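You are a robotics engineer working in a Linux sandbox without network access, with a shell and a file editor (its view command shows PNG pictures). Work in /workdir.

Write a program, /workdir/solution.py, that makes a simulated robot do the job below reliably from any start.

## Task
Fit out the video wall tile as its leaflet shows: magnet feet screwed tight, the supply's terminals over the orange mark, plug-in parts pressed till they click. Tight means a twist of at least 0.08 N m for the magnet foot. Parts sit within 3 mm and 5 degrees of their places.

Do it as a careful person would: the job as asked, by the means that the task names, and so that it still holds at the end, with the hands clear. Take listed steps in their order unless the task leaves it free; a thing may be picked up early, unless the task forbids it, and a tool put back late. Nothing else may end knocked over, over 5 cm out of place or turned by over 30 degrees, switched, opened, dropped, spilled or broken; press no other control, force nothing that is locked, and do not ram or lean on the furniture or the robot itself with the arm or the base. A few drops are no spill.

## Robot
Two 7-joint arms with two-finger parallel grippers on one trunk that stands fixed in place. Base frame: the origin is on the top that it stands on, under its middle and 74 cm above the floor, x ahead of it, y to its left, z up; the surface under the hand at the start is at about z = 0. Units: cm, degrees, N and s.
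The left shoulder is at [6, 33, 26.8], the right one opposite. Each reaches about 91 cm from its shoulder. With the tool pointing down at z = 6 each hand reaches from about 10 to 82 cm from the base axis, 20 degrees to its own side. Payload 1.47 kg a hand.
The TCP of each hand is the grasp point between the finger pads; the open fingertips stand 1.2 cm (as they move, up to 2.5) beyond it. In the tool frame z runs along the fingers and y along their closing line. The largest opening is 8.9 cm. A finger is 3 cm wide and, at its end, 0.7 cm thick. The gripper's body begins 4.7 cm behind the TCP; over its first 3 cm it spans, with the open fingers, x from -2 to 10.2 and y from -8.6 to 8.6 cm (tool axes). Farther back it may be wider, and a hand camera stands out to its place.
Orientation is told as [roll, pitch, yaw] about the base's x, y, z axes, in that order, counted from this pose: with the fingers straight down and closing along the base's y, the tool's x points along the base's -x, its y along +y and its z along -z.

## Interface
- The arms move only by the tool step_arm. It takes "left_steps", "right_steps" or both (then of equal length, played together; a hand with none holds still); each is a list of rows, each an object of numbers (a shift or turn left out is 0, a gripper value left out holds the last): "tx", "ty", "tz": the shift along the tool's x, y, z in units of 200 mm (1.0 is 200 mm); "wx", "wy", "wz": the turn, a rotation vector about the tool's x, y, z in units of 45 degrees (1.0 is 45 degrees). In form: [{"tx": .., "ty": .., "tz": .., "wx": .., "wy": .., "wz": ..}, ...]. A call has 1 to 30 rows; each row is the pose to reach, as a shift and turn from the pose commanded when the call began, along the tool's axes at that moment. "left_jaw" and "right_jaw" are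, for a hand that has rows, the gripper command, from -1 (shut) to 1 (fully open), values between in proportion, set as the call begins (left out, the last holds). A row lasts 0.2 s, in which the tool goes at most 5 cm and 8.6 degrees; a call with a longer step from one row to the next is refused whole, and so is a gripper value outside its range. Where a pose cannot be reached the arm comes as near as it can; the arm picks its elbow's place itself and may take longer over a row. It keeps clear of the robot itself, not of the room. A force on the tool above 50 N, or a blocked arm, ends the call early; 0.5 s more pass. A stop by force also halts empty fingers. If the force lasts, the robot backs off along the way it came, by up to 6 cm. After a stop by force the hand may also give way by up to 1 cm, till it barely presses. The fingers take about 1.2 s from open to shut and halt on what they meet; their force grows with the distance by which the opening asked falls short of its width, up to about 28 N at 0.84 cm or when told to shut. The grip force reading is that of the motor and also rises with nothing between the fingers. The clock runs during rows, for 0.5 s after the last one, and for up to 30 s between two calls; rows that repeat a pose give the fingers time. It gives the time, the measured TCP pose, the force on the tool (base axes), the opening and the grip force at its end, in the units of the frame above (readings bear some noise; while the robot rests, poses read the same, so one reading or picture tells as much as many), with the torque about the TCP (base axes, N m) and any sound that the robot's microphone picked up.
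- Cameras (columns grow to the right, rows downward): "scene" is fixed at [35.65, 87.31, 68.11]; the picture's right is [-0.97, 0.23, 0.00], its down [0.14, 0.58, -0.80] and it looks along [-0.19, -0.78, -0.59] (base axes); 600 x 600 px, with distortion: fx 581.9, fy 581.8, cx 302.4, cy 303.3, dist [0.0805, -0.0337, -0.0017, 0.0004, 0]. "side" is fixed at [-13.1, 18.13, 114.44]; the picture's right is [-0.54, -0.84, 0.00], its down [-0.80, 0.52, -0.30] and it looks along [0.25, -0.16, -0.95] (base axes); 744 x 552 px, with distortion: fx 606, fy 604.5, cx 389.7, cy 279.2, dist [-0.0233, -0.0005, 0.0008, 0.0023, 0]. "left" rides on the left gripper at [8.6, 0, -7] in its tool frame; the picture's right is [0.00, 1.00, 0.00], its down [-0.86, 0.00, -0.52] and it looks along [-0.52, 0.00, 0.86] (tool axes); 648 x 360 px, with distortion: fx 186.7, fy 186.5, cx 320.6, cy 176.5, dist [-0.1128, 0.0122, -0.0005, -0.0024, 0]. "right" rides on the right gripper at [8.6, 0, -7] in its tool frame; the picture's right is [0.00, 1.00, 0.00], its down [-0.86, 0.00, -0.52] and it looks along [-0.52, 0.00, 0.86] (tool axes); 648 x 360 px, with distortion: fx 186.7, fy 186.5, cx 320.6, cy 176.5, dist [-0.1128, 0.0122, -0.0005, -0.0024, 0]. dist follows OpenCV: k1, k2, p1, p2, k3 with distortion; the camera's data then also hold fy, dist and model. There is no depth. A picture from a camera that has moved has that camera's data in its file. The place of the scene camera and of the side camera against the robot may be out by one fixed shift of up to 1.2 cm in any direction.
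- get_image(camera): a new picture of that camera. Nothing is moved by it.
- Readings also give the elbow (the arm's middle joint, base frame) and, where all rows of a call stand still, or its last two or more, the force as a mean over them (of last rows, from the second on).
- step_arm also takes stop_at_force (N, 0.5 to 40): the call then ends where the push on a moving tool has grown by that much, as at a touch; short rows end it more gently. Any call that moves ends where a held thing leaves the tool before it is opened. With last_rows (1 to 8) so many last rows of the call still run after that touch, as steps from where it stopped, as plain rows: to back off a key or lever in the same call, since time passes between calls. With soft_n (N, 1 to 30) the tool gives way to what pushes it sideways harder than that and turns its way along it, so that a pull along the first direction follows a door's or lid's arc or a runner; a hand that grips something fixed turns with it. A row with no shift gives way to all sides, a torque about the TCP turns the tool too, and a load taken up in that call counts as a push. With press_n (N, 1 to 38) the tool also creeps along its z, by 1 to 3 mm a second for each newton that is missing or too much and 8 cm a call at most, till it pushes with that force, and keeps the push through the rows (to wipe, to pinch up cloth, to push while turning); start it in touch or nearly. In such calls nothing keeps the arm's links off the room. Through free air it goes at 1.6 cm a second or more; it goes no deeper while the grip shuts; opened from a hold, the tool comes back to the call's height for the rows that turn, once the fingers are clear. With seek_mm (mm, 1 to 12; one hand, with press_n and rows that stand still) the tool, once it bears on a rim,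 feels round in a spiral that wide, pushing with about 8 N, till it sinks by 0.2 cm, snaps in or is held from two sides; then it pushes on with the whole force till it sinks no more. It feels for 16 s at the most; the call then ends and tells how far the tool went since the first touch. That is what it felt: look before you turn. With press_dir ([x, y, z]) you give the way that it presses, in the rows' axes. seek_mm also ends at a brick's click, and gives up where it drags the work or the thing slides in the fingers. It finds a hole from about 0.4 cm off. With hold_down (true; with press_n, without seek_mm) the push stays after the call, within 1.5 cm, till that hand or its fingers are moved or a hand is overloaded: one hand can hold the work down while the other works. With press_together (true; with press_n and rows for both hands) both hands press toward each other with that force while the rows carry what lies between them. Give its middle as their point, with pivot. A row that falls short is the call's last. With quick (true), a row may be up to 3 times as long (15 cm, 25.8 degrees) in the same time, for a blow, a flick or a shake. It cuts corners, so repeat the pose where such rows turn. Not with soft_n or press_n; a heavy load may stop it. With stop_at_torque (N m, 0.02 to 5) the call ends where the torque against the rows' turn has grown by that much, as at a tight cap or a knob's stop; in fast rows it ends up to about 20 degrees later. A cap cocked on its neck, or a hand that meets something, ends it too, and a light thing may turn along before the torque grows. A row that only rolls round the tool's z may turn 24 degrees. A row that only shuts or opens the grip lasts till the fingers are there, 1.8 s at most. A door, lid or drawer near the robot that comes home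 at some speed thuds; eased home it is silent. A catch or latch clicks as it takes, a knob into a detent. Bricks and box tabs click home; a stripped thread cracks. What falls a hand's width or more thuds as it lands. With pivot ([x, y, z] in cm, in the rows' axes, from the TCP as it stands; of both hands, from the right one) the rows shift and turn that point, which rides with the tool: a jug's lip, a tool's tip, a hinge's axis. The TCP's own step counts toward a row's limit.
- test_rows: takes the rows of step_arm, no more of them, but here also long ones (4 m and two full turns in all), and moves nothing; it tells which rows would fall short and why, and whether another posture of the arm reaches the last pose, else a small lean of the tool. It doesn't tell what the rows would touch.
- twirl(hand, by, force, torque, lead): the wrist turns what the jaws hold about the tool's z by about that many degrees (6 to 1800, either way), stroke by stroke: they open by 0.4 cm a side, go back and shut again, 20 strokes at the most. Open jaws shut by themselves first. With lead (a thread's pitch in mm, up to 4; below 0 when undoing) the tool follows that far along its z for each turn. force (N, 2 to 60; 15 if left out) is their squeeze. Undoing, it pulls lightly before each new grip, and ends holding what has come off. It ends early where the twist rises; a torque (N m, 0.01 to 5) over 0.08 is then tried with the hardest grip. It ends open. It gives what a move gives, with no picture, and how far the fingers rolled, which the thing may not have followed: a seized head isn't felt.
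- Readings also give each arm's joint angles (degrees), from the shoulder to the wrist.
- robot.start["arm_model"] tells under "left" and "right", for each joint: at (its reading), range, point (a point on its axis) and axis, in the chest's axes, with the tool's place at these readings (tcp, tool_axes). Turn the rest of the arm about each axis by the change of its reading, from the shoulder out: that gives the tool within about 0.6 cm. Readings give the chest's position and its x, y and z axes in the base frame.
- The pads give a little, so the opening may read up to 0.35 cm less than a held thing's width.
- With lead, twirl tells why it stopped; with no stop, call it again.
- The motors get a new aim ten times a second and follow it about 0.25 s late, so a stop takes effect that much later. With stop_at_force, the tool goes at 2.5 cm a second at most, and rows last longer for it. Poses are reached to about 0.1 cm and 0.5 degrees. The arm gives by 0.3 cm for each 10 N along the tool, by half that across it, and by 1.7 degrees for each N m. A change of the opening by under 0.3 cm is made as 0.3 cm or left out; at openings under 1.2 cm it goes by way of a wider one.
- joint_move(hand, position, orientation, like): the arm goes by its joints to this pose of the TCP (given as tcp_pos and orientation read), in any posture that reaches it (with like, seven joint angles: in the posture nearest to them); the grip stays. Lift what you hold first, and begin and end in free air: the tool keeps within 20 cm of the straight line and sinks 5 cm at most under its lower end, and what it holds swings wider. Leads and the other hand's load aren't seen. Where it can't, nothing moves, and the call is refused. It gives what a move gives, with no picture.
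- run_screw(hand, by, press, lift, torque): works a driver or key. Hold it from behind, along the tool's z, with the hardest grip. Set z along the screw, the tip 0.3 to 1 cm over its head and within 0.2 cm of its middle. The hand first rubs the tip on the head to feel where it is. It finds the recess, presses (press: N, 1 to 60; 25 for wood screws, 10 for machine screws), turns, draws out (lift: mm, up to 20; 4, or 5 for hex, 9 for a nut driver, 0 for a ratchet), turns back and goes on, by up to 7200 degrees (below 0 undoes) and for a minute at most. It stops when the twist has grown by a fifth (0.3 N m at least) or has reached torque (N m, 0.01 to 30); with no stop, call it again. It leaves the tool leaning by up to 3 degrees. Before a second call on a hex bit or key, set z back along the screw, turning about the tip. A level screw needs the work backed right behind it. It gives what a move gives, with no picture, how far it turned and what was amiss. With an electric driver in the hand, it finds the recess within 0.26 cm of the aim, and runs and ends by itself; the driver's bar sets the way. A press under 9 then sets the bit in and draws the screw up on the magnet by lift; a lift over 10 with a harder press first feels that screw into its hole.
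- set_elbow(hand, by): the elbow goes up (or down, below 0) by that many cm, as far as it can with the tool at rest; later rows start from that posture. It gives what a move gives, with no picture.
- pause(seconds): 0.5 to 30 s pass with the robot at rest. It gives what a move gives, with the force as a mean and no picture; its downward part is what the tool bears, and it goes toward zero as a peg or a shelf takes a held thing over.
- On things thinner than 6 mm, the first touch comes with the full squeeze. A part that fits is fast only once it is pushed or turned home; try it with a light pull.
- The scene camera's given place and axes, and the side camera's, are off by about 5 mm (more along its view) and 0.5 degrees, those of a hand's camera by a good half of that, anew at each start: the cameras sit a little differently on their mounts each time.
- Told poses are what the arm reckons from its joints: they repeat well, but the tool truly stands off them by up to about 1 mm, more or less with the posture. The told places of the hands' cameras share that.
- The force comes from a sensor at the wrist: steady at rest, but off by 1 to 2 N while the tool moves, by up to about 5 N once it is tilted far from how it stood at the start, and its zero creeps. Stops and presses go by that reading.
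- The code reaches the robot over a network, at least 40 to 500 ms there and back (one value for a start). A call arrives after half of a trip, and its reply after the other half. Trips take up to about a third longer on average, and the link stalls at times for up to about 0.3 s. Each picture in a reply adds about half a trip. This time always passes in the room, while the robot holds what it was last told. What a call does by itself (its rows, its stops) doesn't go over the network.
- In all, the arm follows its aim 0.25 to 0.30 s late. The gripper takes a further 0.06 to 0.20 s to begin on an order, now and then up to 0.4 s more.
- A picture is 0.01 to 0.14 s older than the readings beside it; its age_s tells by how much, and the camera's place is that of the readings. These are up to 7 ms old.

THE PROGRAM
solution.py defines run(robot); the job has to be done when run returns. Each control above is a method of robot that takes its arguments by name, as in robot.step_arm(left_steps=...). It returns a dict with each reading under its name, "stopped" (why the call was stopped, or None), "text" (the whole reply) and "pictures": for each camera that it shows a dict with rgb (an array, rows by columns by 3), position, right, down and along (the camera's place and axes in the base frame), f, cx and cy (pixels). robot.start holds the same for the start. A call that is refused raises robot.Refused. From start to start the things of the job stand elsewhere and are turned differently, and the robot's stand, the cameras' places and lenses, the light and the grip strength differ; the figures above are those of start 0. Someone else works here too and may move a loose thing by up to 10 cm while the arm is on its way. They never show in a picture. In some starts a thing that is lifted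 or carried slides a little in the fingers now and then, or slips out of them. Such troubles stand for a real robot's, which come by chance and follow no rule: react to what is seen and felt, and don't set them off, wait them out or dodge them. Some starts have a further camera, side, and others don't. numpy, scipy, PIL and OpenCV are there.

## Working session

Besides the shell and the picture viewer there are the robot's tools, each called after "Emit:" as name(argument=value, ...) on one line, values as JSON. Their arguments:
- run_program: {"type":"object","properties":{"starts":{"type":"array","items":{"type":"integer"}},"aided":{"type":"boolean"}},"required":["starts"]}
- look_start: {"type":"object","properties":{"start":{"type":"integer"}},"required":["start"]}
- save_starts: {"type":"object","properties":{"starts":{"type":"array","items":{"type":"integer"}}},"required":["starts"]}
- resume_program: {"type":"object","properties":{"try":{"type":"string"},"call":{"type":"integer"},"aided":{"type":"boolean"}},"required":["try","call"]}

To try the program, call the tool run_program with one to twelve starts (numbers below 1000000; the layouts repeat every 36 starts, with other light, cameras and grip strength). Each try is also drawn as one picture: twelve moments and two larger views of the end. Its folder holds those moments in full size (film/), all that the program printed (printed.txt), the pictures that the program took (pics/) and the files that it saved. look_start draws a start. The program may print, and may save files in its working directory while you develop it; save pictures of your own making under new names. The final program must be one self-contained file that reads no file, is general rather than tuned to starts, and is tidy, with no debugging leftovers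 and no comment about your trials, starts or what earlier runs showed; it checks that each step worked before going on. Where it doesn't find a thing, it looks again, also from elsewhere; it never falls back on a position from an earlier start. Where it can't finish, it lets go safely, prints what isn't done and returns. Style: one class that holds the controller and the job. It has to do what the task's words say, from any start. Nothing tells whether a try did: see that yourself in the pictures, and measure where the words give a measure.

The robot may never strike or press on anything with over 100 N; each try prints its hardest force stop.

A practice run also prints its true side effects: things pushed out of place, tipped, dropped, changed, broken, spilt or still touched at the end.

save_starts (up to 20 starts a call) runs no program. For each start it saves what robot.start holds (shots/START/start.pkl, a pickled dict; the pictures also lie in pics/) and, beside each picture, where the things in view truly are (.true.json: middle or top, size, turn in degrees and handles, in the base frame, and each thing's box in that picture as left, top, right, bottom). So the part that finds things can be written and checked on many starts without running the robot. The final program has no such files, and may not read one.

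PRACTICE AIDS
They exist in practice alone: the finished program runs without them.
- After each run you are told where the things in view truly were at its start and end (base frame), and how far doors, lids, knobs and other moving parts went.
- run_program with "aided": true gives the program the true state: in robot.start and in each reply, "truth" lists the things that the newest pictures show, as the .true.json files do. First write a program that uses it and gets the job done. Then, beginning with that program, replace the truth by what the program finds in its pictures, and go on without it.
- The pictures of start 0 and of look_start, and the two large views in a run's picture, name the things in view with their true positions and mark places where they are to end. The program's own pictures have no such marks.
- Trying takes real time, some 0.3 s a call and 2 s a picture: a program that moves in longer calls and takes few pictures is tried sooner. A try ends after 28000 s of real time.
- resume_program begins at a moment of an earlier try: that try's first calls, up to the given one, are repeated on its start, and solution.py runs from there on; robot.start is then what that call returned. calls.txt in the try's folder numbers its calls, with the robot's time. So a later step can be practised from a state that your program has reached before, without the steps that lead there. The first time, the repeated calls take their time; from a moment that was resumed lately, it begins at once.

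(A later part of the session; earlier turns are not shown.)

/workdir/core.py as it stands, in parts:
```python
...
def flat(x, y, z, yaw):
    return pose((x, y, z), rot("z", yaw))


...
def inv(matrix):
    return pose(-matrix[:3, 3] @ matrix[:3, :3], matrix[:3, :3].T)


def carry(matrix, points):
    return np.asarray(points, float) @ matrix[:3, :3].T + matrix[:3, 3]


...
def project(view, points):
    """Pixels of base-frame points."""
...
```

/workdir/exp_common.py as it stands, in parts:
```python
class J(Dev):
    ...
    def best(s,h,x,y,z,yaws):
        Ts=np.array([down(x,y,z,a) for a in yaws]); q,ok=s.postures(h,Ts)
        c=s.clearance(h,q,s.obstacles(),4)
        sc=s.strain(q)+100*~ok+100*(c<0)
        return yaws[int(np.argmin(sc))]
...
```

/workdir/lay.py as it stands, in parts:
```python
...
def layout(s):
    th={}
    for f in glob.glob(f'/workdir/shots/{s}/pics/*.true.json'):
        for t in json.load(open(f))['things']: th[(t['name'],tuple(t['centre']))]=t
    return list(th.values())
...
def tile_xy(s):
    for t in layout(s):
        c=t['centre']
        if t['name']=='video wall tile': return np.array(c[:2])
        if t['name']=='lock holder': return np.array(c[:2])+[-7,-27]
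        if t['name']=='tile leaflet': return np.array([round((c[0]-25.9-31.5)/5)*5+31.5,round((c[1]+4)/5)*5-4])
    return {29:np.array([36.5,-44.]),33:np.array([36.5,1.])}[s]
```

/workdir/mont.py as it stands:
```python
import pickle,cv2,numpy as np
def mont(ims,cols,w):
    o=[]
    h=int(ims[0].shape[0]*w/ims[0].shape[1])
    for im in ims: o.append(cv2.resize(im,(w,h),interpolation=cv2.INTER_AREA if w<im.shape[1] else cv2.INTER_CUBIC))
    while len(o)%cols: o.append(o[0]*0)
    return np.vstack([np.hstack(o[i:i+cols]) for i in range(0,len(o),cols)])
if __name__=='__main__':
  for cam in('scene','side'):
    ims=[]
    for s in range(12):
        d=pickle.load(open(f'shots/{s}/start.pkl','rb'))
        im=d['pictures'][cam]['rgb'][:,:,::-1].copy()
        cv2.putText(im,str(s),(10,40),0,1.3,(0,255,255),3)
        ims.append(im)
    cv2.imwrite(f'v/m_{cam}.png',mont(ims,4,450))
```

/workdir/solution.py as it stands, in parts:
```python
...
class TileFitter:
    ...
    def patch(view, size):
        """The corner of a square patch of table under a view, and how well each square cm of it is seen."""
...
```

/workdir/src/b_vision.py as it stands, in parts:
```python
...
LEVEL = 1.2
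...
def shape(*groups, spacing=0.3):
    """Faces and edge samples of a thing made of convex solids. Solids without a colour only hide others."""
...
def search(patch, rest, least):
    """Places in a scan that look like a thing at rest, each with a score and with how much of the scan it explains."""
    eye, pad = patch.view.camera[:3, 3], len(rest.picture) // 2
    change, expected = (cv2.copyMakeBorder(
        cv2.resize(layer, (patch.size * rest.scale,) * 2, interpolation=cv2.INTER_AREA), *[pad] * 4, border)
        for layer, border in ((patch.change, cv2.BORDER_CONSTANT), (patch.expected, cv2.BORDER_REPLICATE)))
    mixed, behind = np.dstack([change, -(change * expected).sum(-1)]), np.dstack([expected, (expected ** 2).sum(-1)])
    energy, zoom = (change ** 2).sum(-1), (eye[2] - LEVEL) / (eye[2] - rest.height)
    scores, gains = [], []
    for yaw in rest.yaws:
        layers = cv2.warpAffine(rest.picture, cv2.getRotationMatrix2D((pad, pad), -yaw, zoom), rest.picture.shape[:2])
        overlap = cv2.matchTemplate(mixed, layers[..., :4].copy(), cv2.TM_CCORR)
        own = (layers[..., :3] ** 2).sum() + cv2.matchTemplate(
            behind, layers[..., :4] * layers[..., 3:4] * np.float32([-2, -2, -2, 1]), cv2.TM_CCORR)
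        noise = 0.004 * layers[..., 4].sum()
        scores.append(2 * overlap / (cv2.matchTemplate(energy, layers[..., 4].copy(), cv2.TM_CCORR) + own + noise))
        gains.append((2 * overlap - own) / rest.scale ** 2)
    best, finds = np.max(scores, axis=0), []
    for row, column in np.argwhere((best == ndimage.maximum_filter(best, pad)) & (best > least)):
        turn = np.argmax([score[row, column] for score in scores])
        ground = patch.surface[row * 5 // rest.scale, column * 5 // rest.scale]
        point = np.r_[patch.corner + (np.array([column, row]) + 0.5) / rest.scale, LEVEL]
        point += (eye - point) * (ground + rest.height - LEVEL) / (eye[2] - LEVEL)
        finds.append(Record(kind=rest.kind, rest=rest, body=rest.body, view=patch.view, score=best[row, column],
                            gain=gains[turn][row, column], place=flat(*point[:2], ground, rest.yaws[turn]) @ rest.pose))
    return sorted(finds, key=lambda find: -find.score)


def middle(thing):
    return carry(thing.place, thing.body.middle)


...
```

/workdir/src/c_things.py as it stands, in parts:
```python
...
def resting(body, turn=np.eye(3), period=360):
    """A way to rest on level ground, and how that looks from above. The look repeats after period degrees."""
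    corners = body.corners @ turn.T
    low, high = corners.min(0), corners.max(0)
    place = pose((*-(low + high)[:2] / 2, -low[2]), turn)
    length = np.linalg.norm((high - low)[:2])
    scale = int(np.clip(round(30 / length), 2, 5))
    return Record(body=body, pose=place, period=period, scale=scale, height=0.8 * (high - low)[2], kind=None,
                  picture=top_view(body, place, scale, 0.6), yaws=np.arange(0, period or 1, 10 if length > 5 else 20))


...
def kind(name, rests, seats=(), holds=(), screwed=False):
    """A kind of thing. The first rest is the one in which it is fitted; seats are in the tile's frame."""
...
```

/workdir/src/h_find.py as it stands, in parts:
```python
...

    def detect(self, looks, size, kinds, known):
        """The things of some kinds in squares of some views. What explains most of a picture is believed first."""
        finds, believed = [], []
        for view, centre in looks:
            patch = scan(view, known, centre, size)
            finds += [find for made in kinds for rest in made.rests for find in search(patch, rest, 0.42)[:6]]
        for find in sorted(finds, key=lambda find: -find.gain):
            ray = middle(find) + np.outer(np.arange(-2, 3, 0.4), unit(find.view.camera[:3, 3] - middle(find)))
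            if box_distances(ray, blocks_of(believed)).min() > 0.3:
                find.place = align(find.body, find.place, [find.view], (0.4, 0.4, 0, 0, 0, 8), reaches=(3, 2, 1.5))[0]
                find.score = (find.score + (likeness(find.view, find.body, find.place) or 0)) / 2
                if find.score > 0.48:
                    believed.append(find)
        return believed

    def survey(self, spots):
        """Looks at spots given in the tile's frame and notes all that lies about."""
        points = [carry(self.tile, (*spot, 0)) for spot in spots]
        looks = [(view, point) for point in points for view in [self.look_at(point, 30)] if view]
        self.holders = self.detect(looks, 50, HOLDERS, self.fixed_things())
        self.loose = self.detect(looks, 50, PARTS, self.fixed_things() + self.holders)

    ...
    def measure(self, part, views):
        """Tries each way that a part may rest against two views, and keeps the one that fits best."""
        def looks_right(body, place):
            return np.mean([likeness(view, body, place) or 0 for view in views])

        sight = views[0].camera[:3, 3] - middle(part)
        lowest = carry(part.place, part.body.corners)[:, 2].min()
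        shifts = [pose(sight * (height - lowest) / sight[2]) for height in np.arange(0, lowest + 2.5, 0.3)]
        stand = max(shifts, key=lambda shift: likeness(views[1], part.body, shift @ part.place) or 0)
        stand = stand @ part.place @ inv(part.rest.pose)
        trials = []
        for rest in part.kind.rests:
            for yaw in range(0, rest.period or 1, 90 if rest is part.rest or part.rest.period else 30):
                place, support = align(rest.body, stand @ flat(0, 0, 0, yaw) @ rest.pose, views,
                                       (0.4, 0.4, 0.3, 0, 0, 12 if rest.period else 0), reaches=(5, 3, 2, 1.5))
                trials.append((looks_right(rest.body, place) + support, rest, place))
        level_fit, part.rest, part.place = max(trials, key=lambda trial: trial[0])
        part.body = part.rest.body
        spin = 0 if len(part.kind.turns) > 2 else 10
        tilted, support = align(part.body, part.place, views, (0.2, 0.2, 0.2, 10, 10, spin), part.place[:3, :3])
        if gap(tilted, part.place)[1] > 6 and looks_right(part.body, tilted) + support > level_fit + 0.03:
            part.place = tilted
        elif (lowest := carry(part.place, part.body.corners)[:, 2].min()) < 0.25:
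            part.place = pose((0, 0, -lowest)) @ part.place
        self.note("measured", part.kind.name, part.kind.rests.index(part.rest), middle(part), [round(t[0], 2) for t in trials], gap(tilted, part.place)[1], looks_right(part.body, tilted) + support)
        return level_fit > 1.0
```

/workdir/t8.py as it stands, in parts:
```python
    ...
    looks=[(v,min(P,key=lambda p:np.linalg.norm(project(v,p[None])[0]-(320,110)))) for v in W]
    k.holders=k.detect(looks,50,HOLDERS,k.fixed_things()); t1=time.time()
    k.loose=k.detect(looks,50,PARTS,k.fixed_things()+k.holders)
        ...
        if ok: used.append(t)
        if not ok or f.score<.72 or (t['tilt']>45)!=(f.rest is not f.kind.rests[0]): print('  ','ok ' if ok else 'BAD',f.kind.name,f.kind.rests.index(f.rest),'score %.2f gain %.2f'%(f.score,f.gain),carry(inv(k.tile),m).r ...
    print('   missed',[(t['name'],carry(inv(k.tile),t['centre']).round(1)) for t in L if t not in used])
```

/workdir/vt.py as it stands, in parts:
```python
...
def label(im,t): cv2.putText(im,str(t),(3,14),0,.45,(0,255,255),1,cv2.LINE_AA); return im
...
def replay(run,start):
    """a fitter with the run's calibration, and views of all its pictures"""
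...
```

```bash
cd /workdir && python3 - <<'E'
p='src/b_vision.py'; s=open(p).read()
a=s.index('    mixed, behind = np.dstack'); b=s.index('    best, finds = np.max')
s=s[:a]+'''    mixed, energy = np.dstack([change, -(change * expected).sum(-1)]), (change ** 2).sum(-1)
    zoom = (eye[2] - LEVEL) / (eye[2] - rest.height)
    turned = np.array([cv2.warpAffine(rest.picture, cv2.getRotationMatrix2D((pad, pad), -yaw, zoom),
                                      rest.picture.shape[:2]) for yaw in rest.yaws])
    contrast = (turned[0, ..., :3] ** 2).sum() + cv2.matchTemplate(
        np.dstack([expected, (expected ** 2).sum(-1)]),
        (turned[..., :4] * turned[..., 3:4]).mean(0) * np.float32([-2, -2, -2, 1]), cv2.TM_CCORR)
    overlaps = [cv2.matchTemplate(mixed, layers[..., :4].copy(), cv2.TM_CCORR) for layers in turned]
    scores = [2 * overlap / (cv2.matchTemplate(energy + 0.004, layers[..., 4].copy(), cv2.TM_CCORR) + contrast)
              for overlap, layers in zip(overlaps, turned)]
'''+s[b:]
s=s.replace('''        finds.append(Record(kind=rest.kind, rest=rest, body=rest.body, view=patch.view, score=best[row, column],
                            gain=gains[turn][row, column], place=flat(*point[:2], ground, rest.yaws[turn]) @ rest.pose))
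''','''        finds.append(Record(kind=rest.kind, rest=rest, body=rest.body, view=patch.view, score=best[row, column],
                            gain=(2 * overlaps[turn] - contrast)[row, column] / rest.scale ** 2,
                            place=flat(*point[:2], ground, rest.yaws[turn]) @ rest.pose))
''')
open(p,'w').write(s)
p='src/c_things.py'; s=open(p).read()
s=s.replace("scale = int(np.clip(round(30 / length), 2, 5))","scale = int(np.clip(round(18 / length), 2, 4))").replace("yaws=np.arange(0, period or 1, 10 if length > 5 else 20))","yaws=np.arange(0, period or 1, 10 if length > 9 else 15 if length > 4 else 30))")
open(p,'w').write(s)
p='src/h_find.py'; s=open(p).read()
s=s.replace('''            finds += [find for made in kinds for rest in made.rests for find in search(patch, rest, 0.42)[:6]]
''','''            finds += [find for made in kinds for rest in made.rests for find in search(patch, rest, 0.42)
                      if self.on_bench(middle(find))]
''').replace('''    def detect(self''','''    def on_bench(self, point):
        """Whether a point is over this job's part of the table."""
        return point[0] > -7 and (carry(inv(self.tile), point)[:2] < (36, 46)).all()

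    def detect(self''').replace("part.kind.rests.index(part.rest)","part.rest is part.kind.rests[0]").replace("looks, 50,","looks, 44,")
open(p,'w').write(s)
E
sed -i 's/f.kind.rests.index(f.rest)/int(f.rest is not f.kind.rests[0])/; s/looks,50/looks,44/g' t8.py; python3 t8.py
python3 - <<'E'
import sys; sys.path.insert(0,'/workdir')
from lay import *
A=[]
for s in range(36):
    c=tile_xy(s) if s!=29 else np.array([36.5,-49])
    for t in layout(s):
        if t['name'].split()[0] in 'power hub locating side carrying receiving'.split() or t['name']=='magnet foot': A.append((*(np.array(t['centre'][:2])-c),*t['centre'][:2]))
A=np.array(A); print(A.min(0),A.max(0),np.sort(A[:,1])[-12:])
E
```

```text
tile [(array([ 31.67, -34.03]), np.float32(0.86), np.float64(0.0)), (array([69.63,  2.01]), np.float32(0.5), np.float64(-130.0)), (array([30.23, 18.35]), np.float32(0.49), np.float64(9.999999999999998))] [ 31.42 -34.19]
leaflet [16.22  0.09  0.    0.    0.    0.03] 0.741470117492131
9 8 time 2.4 15.5
   BAD magnet holder 0 score 0.48 gain 55.92 [  6.8 -21.2   0.6] hub cover 0 1.7
   BAD magnet holder 0 score 0.94 gain 35.01 [-6.8 26.6  0.6]   9.8
   BAD magnet holder 0 score 0.55 gain -2.14 [-27.2 -24.3   0.6]   3.2
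   BAD carrying handle 0 score 0.75 gain 29.58 [-5.3 46.1  2.1]   6.9
   BAD power supply 0 score 0.65 gain 14.00 [10.2 28.3  2.7]   3.3
   BAD power supply 0 score 0.66 gain 13.48 [-0.3 40.7  1.4] magnet foot 0 1.3
   BAD power supply 0 score 0.73 gain 11.63 [12.1 21.9  2.7]   6.6
   BAD power supply 0 score 0.71 gain 9.52 [-8.4 34.1  2.7]   3.6
   BAD power supply 0 score 0.64 gain 9.36 [-14.9  45.8   1.4]   7.8
   BAD power supply 0 score 0.68 gain 8.76 [21.7 29.9  1.5]   6.3
   BAD power supply 0 score 0.70 gain 7.79 [-30.3  17.2   1.4]   4.5
   BAD power supply 0 score 0.70 gain 6.29 [-30.   13.7   1.4]   5.9
   BAD power supply 0 score 0.64 gain 6.03 [-19.8  23.3   1.4]   5.7
   BAD power supply 0 score 0.51 gain 1.03 [ 20.8 -19.9   1.7]   11.4
   BAD power outlet 0 score 0.59 gain 0.73 [ -8.2 -49.5   1.4] receiving card 0 0.2
   BAD power outlet 0 score 0.56 gain 0.59 [-33.6   2.5   1.4]   16.3
   BAD magnet foot 1 score 0.52 gain 0.49 [-23.4   6.3   1. ]   5.8
   BAD magnet foot 1 score 0.56 gain 0.45 [-19.7   1.9   1. ]   8.6
   BAD power inlet 0 score 0.52 gain 0.40 [ -8.2 -46.5   1.4]   3.2
   BAD magnet foot 0 score 0.54 gain 0.39 [-18.8 -56.9   1.2]   12.8
   BAD magnet foot 0 score 0.51 gain 0.36 [ 19.9 -56.9   1.2]   22.9
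   BAD magnet foot 1 score 0.63 gain 0.36 [-20.   -1.1   1. ]   6.3
   BAD magnet foot 0 score 0.53 gain 0.36 [-16.5 -56.9   1.2]   10.9
   BAD magnet foot 0 score 0.51 gain 0.35 [ 15.5 -56.9   1.2]   21.0
   BAD magnet foot 0 score 0.55 gain 0.34 [  7.8 -57.    1.2]   17.7
   BAD magnet foot 0 score 0.52 gain 0.34 [-13.9 -56.9   1.2]   9.1
   BAD magnet foot 0 score 0.50 gain 0.34 [ 18.4 -56.9   1.2]   22.1
   BAD magnet foot 0 score 0.56 gain 0.33 [  2.8 -57.3   1.2]   13.4
   BAD magnet foot 0 score 0.53 gain 0.32 [ 10.4 -56.9   1.2]   19.8
   BAD magnet foot 0 score 0.55 gain 0.32 [  5.  -57.2   1.2]   15.2
   BAD magnet foot 0 score 0.62 gain 0.32 [-10.9 -57.3   1.2]   8.1
   BAD magnet foot 0 score 0.55 gain 0.32 [ 23.6 -57.1   1.2]   25.1
   BAD magnet foot 1 score 0.60 gain 0.31 [-32.9  -0.2   1. ]   17.3
   BAD magnet foot 0 score 0.56 gain 0.30 [-22.7 -56.9   1.2]   16.2
   BAD magnet foot 0 score 0.56 gain 0.29 [  0.3 -56.8   1.2]   11.1
   BAD magnet foot 0 score 0.48 gain 0.27 [-30.8  28.9   1.2]   10.8
   BAD magnet foot 0 score 0.67 gain 0.20 [ 5.4 31.   2.4]   4.1
   BAD magnet foot 0 score 0.63 gain 0.19 [11.7 32.   2.4]   6.7
   BAD magnet foot 0 score 0.63 gain 0.19 [ 5.5 25.1  2.4] lock holder 0 2.6
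   BAD magnet foot 0 score 0.57 gain 0.14 [13.5 14.9  1.2]   10.9
   BAD magnet foot 0 score 0.59 gain 0.13 [-13.3  13.2   1.2]   6.7
   BAD magnet foot 0 score 0.49 gain 0.09 [-27.8  37.4   1.2]   11.6
   BAD magnet foot 0 score 0.54 gain 0.06 [-13.9 -12.8   1.9]   7.1
   BAD power outlet 0 score 0.50 gain 0.05 [ 3.9 25.5  2.7]   3.5
   BAD magnet foot 0 score 0.54 gain 0.03 [-12.1  14.8   1.2]   8.0
   BAD magnet foot 0 score 0.51 gain -0.06 [ 9.7 32.   2.4]   5.5
   BAD magnet foot 0 score 0.51 gain -0.06 [-12.3 -14.5   1.2]   8.3
   BAD magnet foot 0 score 0.52 gain -0.07 [  4.5 -14.7   1.2]   8.2
   BAD magnet foot 0 score 0.53 gain -0.09 [  0.9 -14.1   1.2]   10.7
   BAD power supply 0 score 0.51 gain -1.65 [ 19.2 -27.7   1.4]   7.0
   BAD power supply 0 score 0.49 gain -2.22 [-28.2  25.    1.4]   7.5
   BAD hub board 0 score 0.49 gain -2.59 [-14.3  -4.7   0.8] magnet foot 0 2.4
   BAD hub board 0 score 0.51 gain -3.81 [  7.2 -14.9   0.8]   7.0
   BAD power supply 0 score 0.51 gain -3.91 [  4.9 -31.    1.4]   7.1
   BAD power supply 0 score 0.56 gain -4.20 [-29.2  -1.1   1.4]   13.9
   BAD power supply 0 score 0.51 gain -5.33 [-29.5   3.6   1.4]   12.2
   missed [('magnet foot', array([ 0.8, 41.4,  1.2])), ('receiving card', array([ -8.2, -49.7,   0.8]))]
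tile [(array([36.48,  1.14]), np.float32(0.92), np.float64(0.0))] [36.5   1.05]
leaflet [16.3  -0.22  0.   -0.   -0.    0.37] 0.6945602142009132
24 8 time 2.5 17.7
   BAD magnet holder 0 score 0.95 gain 33.28 [-7.9 27.   0.6]   11.0
   BAD magnet holder 0 score 0.51 gain -4.81 [-17.9 -31.2   0.6]   3.7
   BAD power supply 0 score 0.67 gain 11.55 [-7.1 39.7  1.4] magnet foot 0 1.7
   BAD power supply 0 score 0.67 gain 10.72 [-0.8 40.5  1.4] locating pin 90 1.8
   BAD power supply 0 score 0.67 gain 9.78 [ 7.6 35.2  1.4]   7.0
   BAD power supply 0 score 0.64 gain 9.45 [23.4 21.5  1.7]   6.1
   BAD power supply 0 score 0.63 gain 9.21 [ -2.9 -26.4   1.4] hub board 0 2.6
   BAD power supply 0 score 0.67 gain 8.08 [  4.  -41.5   1.4]   3.4
   BAD power supply 0 score 0.72 gain 6.81 [14.5 32.5  1.4]   8.1
   BAD power supply 0 score 0.49 gain 6.24 [  4.2 -17.4   1.4]   10.6
   BAD power supply 0 score 0.62 gain 5.86 [ 13.6 -35.1   1.5] power outlet 0 2.0
   BAD carrying handle 1 score 0.67 gain 5.70 [19.3 30.1  0.7]   3.4
   BAD power supply 0 score 0.68 gain 4.95 [27.  34.2  1.4]   5.7
   BAD power supply 0 score 0.69 gain 4.58 [26.4 39.4  1.4]   5.7
   BAD power supply 0 score 0.63 gain 3.54 [ -3.1 -35.8   1.4]   10.4
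   BAD hub board 0 score 0.52 gain 3.10 [-20.7 -27.6   2.1]   3.2
   BAD carrying handle 0 score 0.71 gain 2.43 [17.8 36.8  2.1]   3.9
   BAD power outlet 0 score 0.50 gain 0.52 [-33.2 -29.    1.4]   15.7
   BAD power outlet 0 score 0.50 gain 0.50 [-27.4  36.5   1.4]   11.0
   ok  magnet foot 0 score 0.70 gain 0.47 [ 7.3 16.5  1.2] magnet foot 0 0.2
   BAD power outlet 0 score 0.51 gain 0.39 [-25.8  27.9   1.4]   7.6
   BAD magnet foot 0 score 0.49 gain 0.38 [-14.1 -56.8   1.2]   21.3
   BAD magnet foot 1 score 0.52 gain 0.36 [-29.1 -28.4   1. ]   11.7
   BAD magnet foot 0 score 0.55 gain 0.36 [-11.9 -56.4   1.2]   19.3
   BAD magnet foot 0 score 0.49 gain 0.36 [-16.5 -56.6   1.2]   23.2
   BAD magnet foot 0 score 0.53 gain 0.35 [-24.2 -56.6   1.2]   29.8
   BAD magnet foot 1 score 0.65 gain 0.35 [-24.8  32.9   1. ]   7.0
   BAD magnet foot 0 score 0.56 gain 0.32 [-27.3 -56.5   1.2]   30.5
   BAD magnet foot 0 score 0.49 gain 0.27 [ -5.  -57.    1.2]   14.8
   BAD magnet foot 0 score 0.48 gain 0.26 [  0.1 -56.8   1.2]   12.3
   BAD magnet foot 0 score 0.49 gain 0.25 [  7.4 -56.9   1.2]   12.6
   BAD magnet foot 0 score 0.50 gain 0.25 [  5.1 -57.1   1.2]   12.2
   BAD magnet foot 0 score 0.49 gain 0.25 [ -8.1 -56.9   1.2]   16.7
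   BAD magnet foot 1 score 0.56 gain 0.23 [ -4.1 -19.3   1. ]   4.8
   BAD magnet foot 0 score 0.52 gain 0.22 [ 26.3 -57.4   1.2]   23.9
   BAD magnet foot 0 score 0.61 gain 0.21 [ 10.7 -57.1   1.2]   14.1
   BAD magnet foot 0 score 0.52 gain 0.19 [-40.7  40.6   1.2]   24.6
   BAD magnet foot 0 score 0.52 gain 0.17 [-40.6  38.8   1.2]   23.8
   BAD magnet foot 0 score 0.62 gain 0.13 [ 5.5 24.8  2.5] lock holder 0 2.6
   BAD power outlet 0 score 0.48 gain 0.13 [-26.1 -38.2   1.4]   13.7
   BAD magnet foot 0 score 0.63 gain 0.12 [11.7 23.8  2.5]   5.6
   BAD power inlet 0 score 0.62 gain 0.11 [-11.7   5.3   4.8]   3.4
   BAD power outlet 0 score 0.51 gain 0.08 [-25.7 -32.3   1.4]   9.5
   BAD magnet foot 0 score 0.58 gain 0.06 [ 9.7 23.9  2.4]   4.1
   BAD magnet foot 1 score 0.51 gain 0.05 [ -4.8 -12.7   1.8]   11.4
   BAD magnet foot 0 score 0.48 gain 0.03 [18.4 21.4  1.3]   5.9
   BAD magnet foot 0 score 0.49 gain 0.03 [ 9.8 14.9  1.3]   3.1
   BAD magnet foot 0 score 0.53 gain 0.02 [-39.4 -33.1   1.2]   22.6
   BAD magnet foot 0 score 0.57 gain 0.01 [-0.2 14.6  1.2]   7.5
   BAD magnet foot 0 score 0.51 gain 0.01 [12.2 14.4  1.2]   5.5
   BAD magnet foot 0 score 0.53 gain 0.00 [-12.6  14.7   1.2]   8.3
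   BAD magnet foot 1 score 0.50 gain 0.00 [ 16.8 -20.3   1. ]   9.1
   BAD magnet foot 0 score 0.55 gain -0.01 [ 2.8 15.   1.2]   4.5
   BAD power inlet 0 score 0.59 gain -0.03 [-11.7   3.    4.8]   3.2
   BAD magnet foot 1 score 0.50 gain -0.03 [-11.5 -10.2   4.4]   14.3
   BAD locating pin 0 score 0.49 gain -0.13 [-7.  -5.   4.2]   11.7
   BAD hub board 0 score 0.54 gain -0.44 [-34.3   2.8   0.8]   19.5
   BAD carrying handle 1 score 0.54 gain -3.66 [ 9.3 43.3  0.7] side lock 90 2.0
   BAD power supply 0 score 0.49 gain -5.37 [-25.5 -34.5   1.4]   10.6
   BAD power supply 0 score 0.50 gain -5.88 [-25.4  31.    1.4]   6.9
   BAD power supply 0 score 0.49 gain -8.20 [-43.4   7.9   1.4]   27.4
   missed [('magnet foot', array([-8.4, 38.6,  1.2])), ('locating pin', array([-2.4, 39.5,  0.7])), ('power outlet', array([ 15.1, -36.3,   1.4])), ('hub board', array([ -4. , -24.1,   0.9])), ('receiving card', array([  3.6, -45. ,   0.8]))]
tile [(array([ 36.48, -29.21]), np.float32(0.93), np.float64(0.0))] [ 36.59 -29.13]
leaflet [16.37 -0.06  0.    0.    0.   -0.18] 0.6935556799143455
23 8 time 2.0 16.6
   BAD magnet holder 0 score 0.94 gain 29.74 [-5.6 25.4  0.6]   6.2
   BAD magnet holder 0 score 0.51 gain 24.58 [ -0.5 -28.3   0.6] hub cover 0 1.5
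   BAD magnet holder 0 score 0.57 gain -5.80 [-17.2 -15.3   0.6] power supply 0 1.9
   BAD hub cover 0 score 0.84 gain 35.93 [  3.3 -29.4   2.8] hub cover 0 2.4
   BAD power supply 0 score 0.63 gain 16.30 [17.9 34.5  1.4] carrying handle 90 2.4
   BAD power supply 0 score 0.70 gain 11.83 [ 9.4 30.4  2.7]   4.1
   BAD power supply 0 score 0.62 gain 11.32 [-4.7 40.6  1.4]   10.2
   BAD power supply 0 score 0.65 gain 8.61 [-9.3 39.9  1.4]   8.9
   BAD power supply 0 score 0.66 gain 7.74 [-2.  40.4  1.4]   11.2
   BAD power supply 0 score 0.69 gain 7.63 [19.1 38.7  1.4]   6.0
   BAD power supply 0 score 0.69 gain 5.02 [-30.2   8.1   1.4]   5.8
   BAD power supply 0 score 0.68 gain 3.78 [-19.8  30.9   1.4]   6.5
   BAD power supply 0 score 0.70 gain 3.14 [-18.8  43.5   1.4]   6.1
   BAD power supply 0 score 0.64 gain 2.82 [-27.4  21.7   1.4] magnet foot 0 2.7
   BAD locating pin 1 score 0.51 gain 1.28 [ -1.8 -23.5   1.9]   6.0
   ok  locating pin 1 score 0.82 gain 1.06 [-8.4 31.1  1.9] locating pin 0 0.2
   BAD locating pin 1 score 0.62 gain 0.86 [-18.5 -22.8   1.9]   6.1
   BAD power outlet 0 score 0.63 gain 0.76 [ -8.  -34.4   1.4] receiving card 0 0.5
   BAD locating pin 0 score 0.53 gain 0.46 [-15.6 -22.9   2.7]   6.8
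   BAD power outlet 0 score 0.52 gain 0.42 [-39.   -3.    1.4]   18.9
   BAD magnet foot 1 score 0.55 gain 0.38 [ -6.3 -34.9   1. ] receiving card 0 1.3
   BAD magnet foot 1 score 0.50 gain 0.37 [-25.9  -0.7   1. ]   9.2
   BAD power outlet 0 score 0.61 gain 0.36 [-35.   -0.1   1.4]   14.0
   BAD magnet foot 0 score 0.52 gain 0.35 [ 1.3 28.5  1.8]   5.7
   BAD magnet foot 0 score 0.51 gain 0.35 [ 1.2 31.1  1.7]   6.9
   BAD magnet foot 0 score 0.61 gain 0.33 [-32.7  31.3   1.2]   8.6
   BAD power outlet 0 score 0.53 gain 0.32 [-33.2  -9.4   1.4]   16.4
   BAD magnet foot 0 score 0.53 gain 0.30 [ 1.3 22.   1.8]   7.0
   BAD magnet foot 0 score 0.52 gain 0.30 [ 1.3 26.1  1.8]   5.6
   BAD magnet foot 0 score 0.52 gain 0.29 [ 1.3 23.9  1.8]   6.4
   ok  magnet foot 1 score 0.55 gain 0.25 [-1.  14.9  1. ] magnet foot 90 0.6
   BAD magnet foot 1 score 0.58 gain 0.24 [-24.9  -3.2   1. ]   10.5
   BAD power inlet 0 score 0.59 gain 0.19 [-12.    5.3   4.8]   5.8
   BAD magnet foot 0 score 0.52 gain 0.18 [17.4 21.8  1.3]   11.1
   BAD power inlet 0 score 0.53 gain 0.17 [ -7.8 -37.5   1.4]   3.1
   BAD magnet foot 0 score 0.48 gain 0.14 [ 20.7 -57.1   1.2]   18.6
   BAD magnet foot 0 score 0.49 gain 0.14 [ 16.8 -57.3   1.2]   16.9
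   BAD magnet foot 0 score 0.48 gain 0.14 [  6.7 -57.1   1.2]   10.4
   BAD magnet foot 0 score 0.49 gain 0.14 [-15.5 -57.1   1.2]   17.2
   BAD magnet foot 0 score 0.51 gain 0.14 [-42.6 -15.2   1.2]   24.1
   BAD magnet foot 0 score 0.48 gain 0.13 [-19.  -57.1   1.2]   19.4
   BAD magnet foot 0 score 0.59 gain 0.13 [ 3.4 25.1  2.4]   4.0
   BAD magnet foot 0 score 0.48 gain 0.13 [  4.2 -57.1   1.2]   9.9
   BAD magnet foot 0 score 0.63 gain 0.13 [ 3.3 31.   2.4]   5.3
   BAD magnet foot 0 score 0.56 gain 0.13 [-4.7 14.6  1.2]   3.8
   BAD magnet foot 0 score 0.50 gain 0.12 [ -1.1 -57.2   1.2]   10.8
   BAD magnet foot 0 score 0.52 gain 0.12 [-8.2 15.   1.2]   7.2
   BAD magnet foot 0 score 0.48 gain 0.11 [ -8.5 -57.2   1.2]   14.4
   BAD magnet foot 0 score 0.50 gain 0.11 [ -6.5 -57.3   1.2]   14.0
   BAD magnet foot 0 score 0.49 gain 0.11 [-11.6 -57.2   1.2]   15.4
   BAD magnet foot 0 score 0.58 gain 0.11 [ 25.  -57.1   1.2]   18.5
   BAD magnet foot 1 score 0.59 gain 0.11 [-11.1 -10.7   4.4]   9.6
   BAD magnet foot 0 score 0.52 gain 0.10 [-22.8 -57.1   1.2]   22.3
   BAD magnet foot 0 score 0.54 gain 0.09 [-14.4  12.9   1.2]   9.1
   BAD magnet foot 0 score 0.55 gain 0.09 [13.1 14.8  1.2]   13.8
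   BAD magnet foot 0 score 0.58 gain 0.08 [  1.7 -57.1   1.2]   10.0
   BAD magnet foot 0 score 0.54 gain 0.07 [-12.5  14.6   1.2]   10.2
   BAD power inlet 0 score 0.48 gain 0.05 [ -8.6 -31.9   1.4] receiving card 0 2.7
   BAD magnet foot 0 score 0.55 gain 0.04 [ 9.4 24.1  2.4]   3.9
   BAD magnet foot 0 score 0.57 gain 0.04 [ 8.6 14.6  1.2]   9.6
   BAD magnet foot 1 score 0.57 gain 0.04 [-11.   10.3   4.4]   8.9
   BAD magnet foot 0 score 0.55 gain 0.03 [11.3 24.1  2.4]   5.4
   BAD magnet foot 0 score 0.48 gain 0.03 [-11.7  17.9   1.4]   7.2
   BAD power outlet 0 score 0.52 gain 0.02 [ 5.5 30.9  2.7]   4.0
   BAD magnet foot 0 score 0.49 gain -0.12 [  8.1 -14.5   1.2]   15.9
   BAD magnet foot 0 score 0.53 gain -0.12 [ 10.  -14.5   1.2]   16.8
   BAD power outlet 0 score 0.56 gain -0.17 [16.8 16.3  1.4]   14.7
   BAD magnet foot 0 score 0.53 gain -0.19 [-33.2 -57.6   1.2]   31.2
   ok  power supply 0 score 0.70 gain -1.32 [-17.6 -17.3   2.7] power supply 0 1.2
   BAD hub board 0 score 0.55 gain -1.84 [29.4 21.   1. ]   15.4
   BAD hub board 0 score 0.48 gain -3.41 [-33.7  32.9   0.8]   10.5
   BAD power supply 0 score 0.49 gain -6.55 [-26.1  -6.6   1.4]   12.6
   BAD carrying handle 1 score 0.52 gain -6.97 [-22.6  36.1   0.7]   3.1
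   missed [('hub cover', array([  1. , -28.8,   1.5])), ('receiving card', array([ -7.5, -34.4,   0.8]))]
tile [(array([ 36.46, -48.87]), np.float32(0.86), np.float64(0.0)), (array([35.98,  9.27]), np.float32(0.58), np.float64(9.999999999999998)), (array([ 62.89, -18.12]), np.float32(0.5), np.float64(-90.00000000000001))] [ 36.57 -49.04]
leaflet [16.26 -0.06  0.   -0.    0.   -0.47] 0.8467689535296059
29 8 time 2.6 18.6
   BAD magnet holder 0 score 0.48 gain 40.39 [ 15.7 -30.9   0.6] hub cover 0 1.8
   BAD lock holder 0 score 0.81 gain 38.94 [ 4.8 25.9  0.6]   3.8
   BAD magnet holder 0 score 0.94 gain 32.58 [-11.2  25.6   0.6]   10.7
   BAD magnet holder 0 score 0.60 gain 2.78 [-30.6 -11.7   0.6] power supply 0 2.6
   BAD carrying handle 0 score 0.76 gain 31.05 [-4.7 45.9  2.1]   4.0
   BAD power supply 0 score 0.62 gain 15.49 [18.9 31.4  1.4] carrying handle 90 2.0
   BAD power supply 0 score 0.64 gain 12.01 [-15.2  43.9   1.4]   9.5
   BAD power supply 0 score 0.68 gain 11.57 [-1.7 40.   1.4]   3.5
   BAD power supply 0 score 0.62 gain 11.44 [-6.3 39.7  1.4] locating pin 90 2.4
   BAD power supply 0 score 0.64 gain 11.37 [-11.2  40.4   1.4]   5.6
   BAD power supply 0 score 0.67 gain 8.51 [ 7.4 36.   1.4]   6.6
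   BAD power supply 0 score 0.61 gain 8.15 [11.9 28.2  1.4]   9.6
   BAD power supply 0 score 0.68 gain 6.55 [23.2 28.   1.4]   5.6
   BAD power supply 0 score 0.59 gain 3.57 [ 2.3 29.5  2.7]   7.1
   BAD side lock 1 score 0.53 gain 2.41 [ 11.1 -33.7   2.1]   6.6
   BAD power supply 0 score 0.66 gain 1.21 [25.6 42.   1.4]   10.6
   BAD power outlet 0 score 0.63 gain 0.88 [ -1.2 -22.7   1.4] receiving card 0 0.3
   BAD locating pin 1 score 0.55 gain 0.74 [-23.6 -10.6   1.9]   6.3
   BAD power inlet 0 score 0.55 gain 0.61 [  0.9 -25.5   1.4]   3.7
   BAD power outlet 0 score 0.57 gain 0.53 [-33.4  21.5   1.4]   12.1
   BAD locating pin 1 score 0.53 gain 0.50 [-22.9 -13.5   1.9]   6.2
   BAD power outlet 0 score 0.52 gain 0.48 [-38.9  16.8   1.4]   19.3
   BAD magnet foot 1 score 0.57 gain 0.40 [-24.8  16.9   1. ]   12.8
   ok  magnet foot 1 score 0.65 gain 0.30 [-5.1 16.8  1. ] magnet foot 90 0.1
   BAD magnet foot 0 score 0.48 gain 0.29 [-42.3  22.4   1.2]   19.0
   BAD magnet foot 0 score 0.62 gain 0.29 [-42.1  14.5   1.2]   23.3
   BAD magnet foot 0 score 0.48 gain 0.27 [-42.1  45.5   1.2]   22.9
   BAD magnet foot 1 score 0.50 gain 0.26 [-35.7  13.3   1. ]   18.8
   BAD magnet foot 0 score 0.52 gain 0.22 [-42.5  -8.    1.2]   14.6
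   BAD magnet foot 0 score 0.64 gain 0.16 [ 9.5 31.2  2.4]   10.6
   BAD magnet foot 0 score 0.57 gain 0.16 [10.9 23.1  2.4]   7.8
   BAD magnet foot 1 score 0.48 gain 0.15 [-37.   44.6   1. ]   18.7
   BAD magnet foot 0 score 0.52 gain 0.15 [17.6 21.6  1.4]   11.6
   BAD magnet foot 0 score 0.58 gain 0.14 [-10.  -57.1   1.2]   19.7
   BAD magnet foot 0 score 0.49 gain 0.12 [-20.1 -57.1   1.2]   24.9
   BAD power inlet 0 score 0.62 gain 0.12 [-11.7   4.    4.8]   7.0
   BAD magnet foot 0 score 0.57 gain 0.11 [ 13.2 -57.1   1.2]   15.2
   BAD magnet foot 0 score 0.51 gain 0.10 [-22.8 -57.2   1.2]   26.5
   BAD magnet foot 1 score 0.49 gain 0.09 [-13.3 -12.7   1.3]   6.8
   BAD magnet foot 0 score 0.51 gain 0.08 [  0.3 -57.1   1.2]   13.6
   BAD magnet foot 0 score 0.56 gain 0.02 [-13.6 -14.8   1.2]   4.8
   BAD magnet foot 1 score 0.52 gain 0.02 [-11.    9.    4.4]   8.1
   BAD magnet foot 0 score 0.49 gain 0.02 [-14.8  15.8   2.1]   9.7
   BAD magnet foot 0 score 0.51 gain -0.00 [ 12.  -14.6   1.2]   15.3
   BAD magnet foot 0 score 0.56 gain -0.01 [  3.4 -15.    1.2]   8.7
   BAD power outlet 0 score 0.50 gain -0.03 [-14.5  10.4   3.9]   6.1
   BAD magnet foot 0 score 0.54 gain -0.03 [ 2.  14.6  1.2]   7.5
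   BAD power supply 0 score 0.53 gain -0.03 [ 19.  -22.1   1.4]   9.7
   BAD magnet foot 0 score 0.50 gain -0.03 [-12.1  14.5   1.2]   7.3
   BAD magnet foot 0 score 0.52 gain -0.05 [ 7.5 31.2  2.4]   9.8
   BAD magnet foot 0 score 0.52 gain -0.06 [-12.1 -14.5   1.2]   5.3
   BAD power supply 0 score 0.54 gain -1.69 [ 5.3 16.6  1.4]   6.2
   BAD carrying handle 1 score 0.55 gain -2.46 [ 9.2 44.5  0.7]   3.0
   BAD power supply 0 score 0.58 gain -3.45 [-33.8  18.9   1.4]   14.4
   BAD power supply 0 score 0.50 gain -4.17 [  6.1 -36.    1.4]   8.4
   BAD carrying handle 1 score 0.54 gain -4.75 [ 9.7 44.4  0.7] side lock 90 2.7
   missed [('magnet foot', array([-0.9, 36.5,  1.2])), ('locating pin', array([-5.9, 42. ,  0.7])), ('receiving card', array([ -1.2, -22.4,   0.8])), ('narrow led module', array([ 8.5, 64. ,  6.4]))]
[-32.3 -52.   -0.4 -93.4] [31.5 46.4 64.7 55.4] [42.3 42.4 42.6 42.6 42.7 42.7 43.3 43.4 43.7 43.9 44.4 46.4]
```

```bash
cd /workdir && cat > t7.py <<'E'
from vt import *
k,V=replay('013',24)
def top(v,c,size,h,sc=12):
    st=(np.arange(size*sc)+.5)/sc-size/2; P=np.stack([*np.meshgrid(c[0]+st,c[1]+st),np.full((size*sc,)*2,h)],-1); uv=np.float32(project(v,P))
    im=cv2.remap(v.rgb,uv[...,0],uv[...,1],cv2.INTER_CUBIC)[:,:,::-1].copy()
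    for g in range(-15,16,5): cv2.line(im,(size*sc//2+g*sc,0),(size*sc//2+g*sc,6),(0,0,255),1);cv2.line(im,(0,size*sc//2+g*sc),(6,size*sc//2+g*sc),(0,0,255),1)
    for r in(5,6.5,8): cv2.circle(im,(size*sc//2,)*2,int(r*sc),(0,255,255),1)
    return im[::-1].copy()
ims=[]
for c in((6,33),(6,-33),(0,0)):
    W=sorted(V[2:10],key=lambda v:np.linalg.norm(v.camera[:2,3]-c))
    for v in W[:2]: ims.append(label(top(v,c,32,0.5),(c,v.camera[:3,3].round())))
cv2.imwrite('v/a.png',np.vstack([np.hstack(ims[0::2]),np.hstack(ims[1::2])]))
E
python3 t7.py
```

```text
(no output)
```

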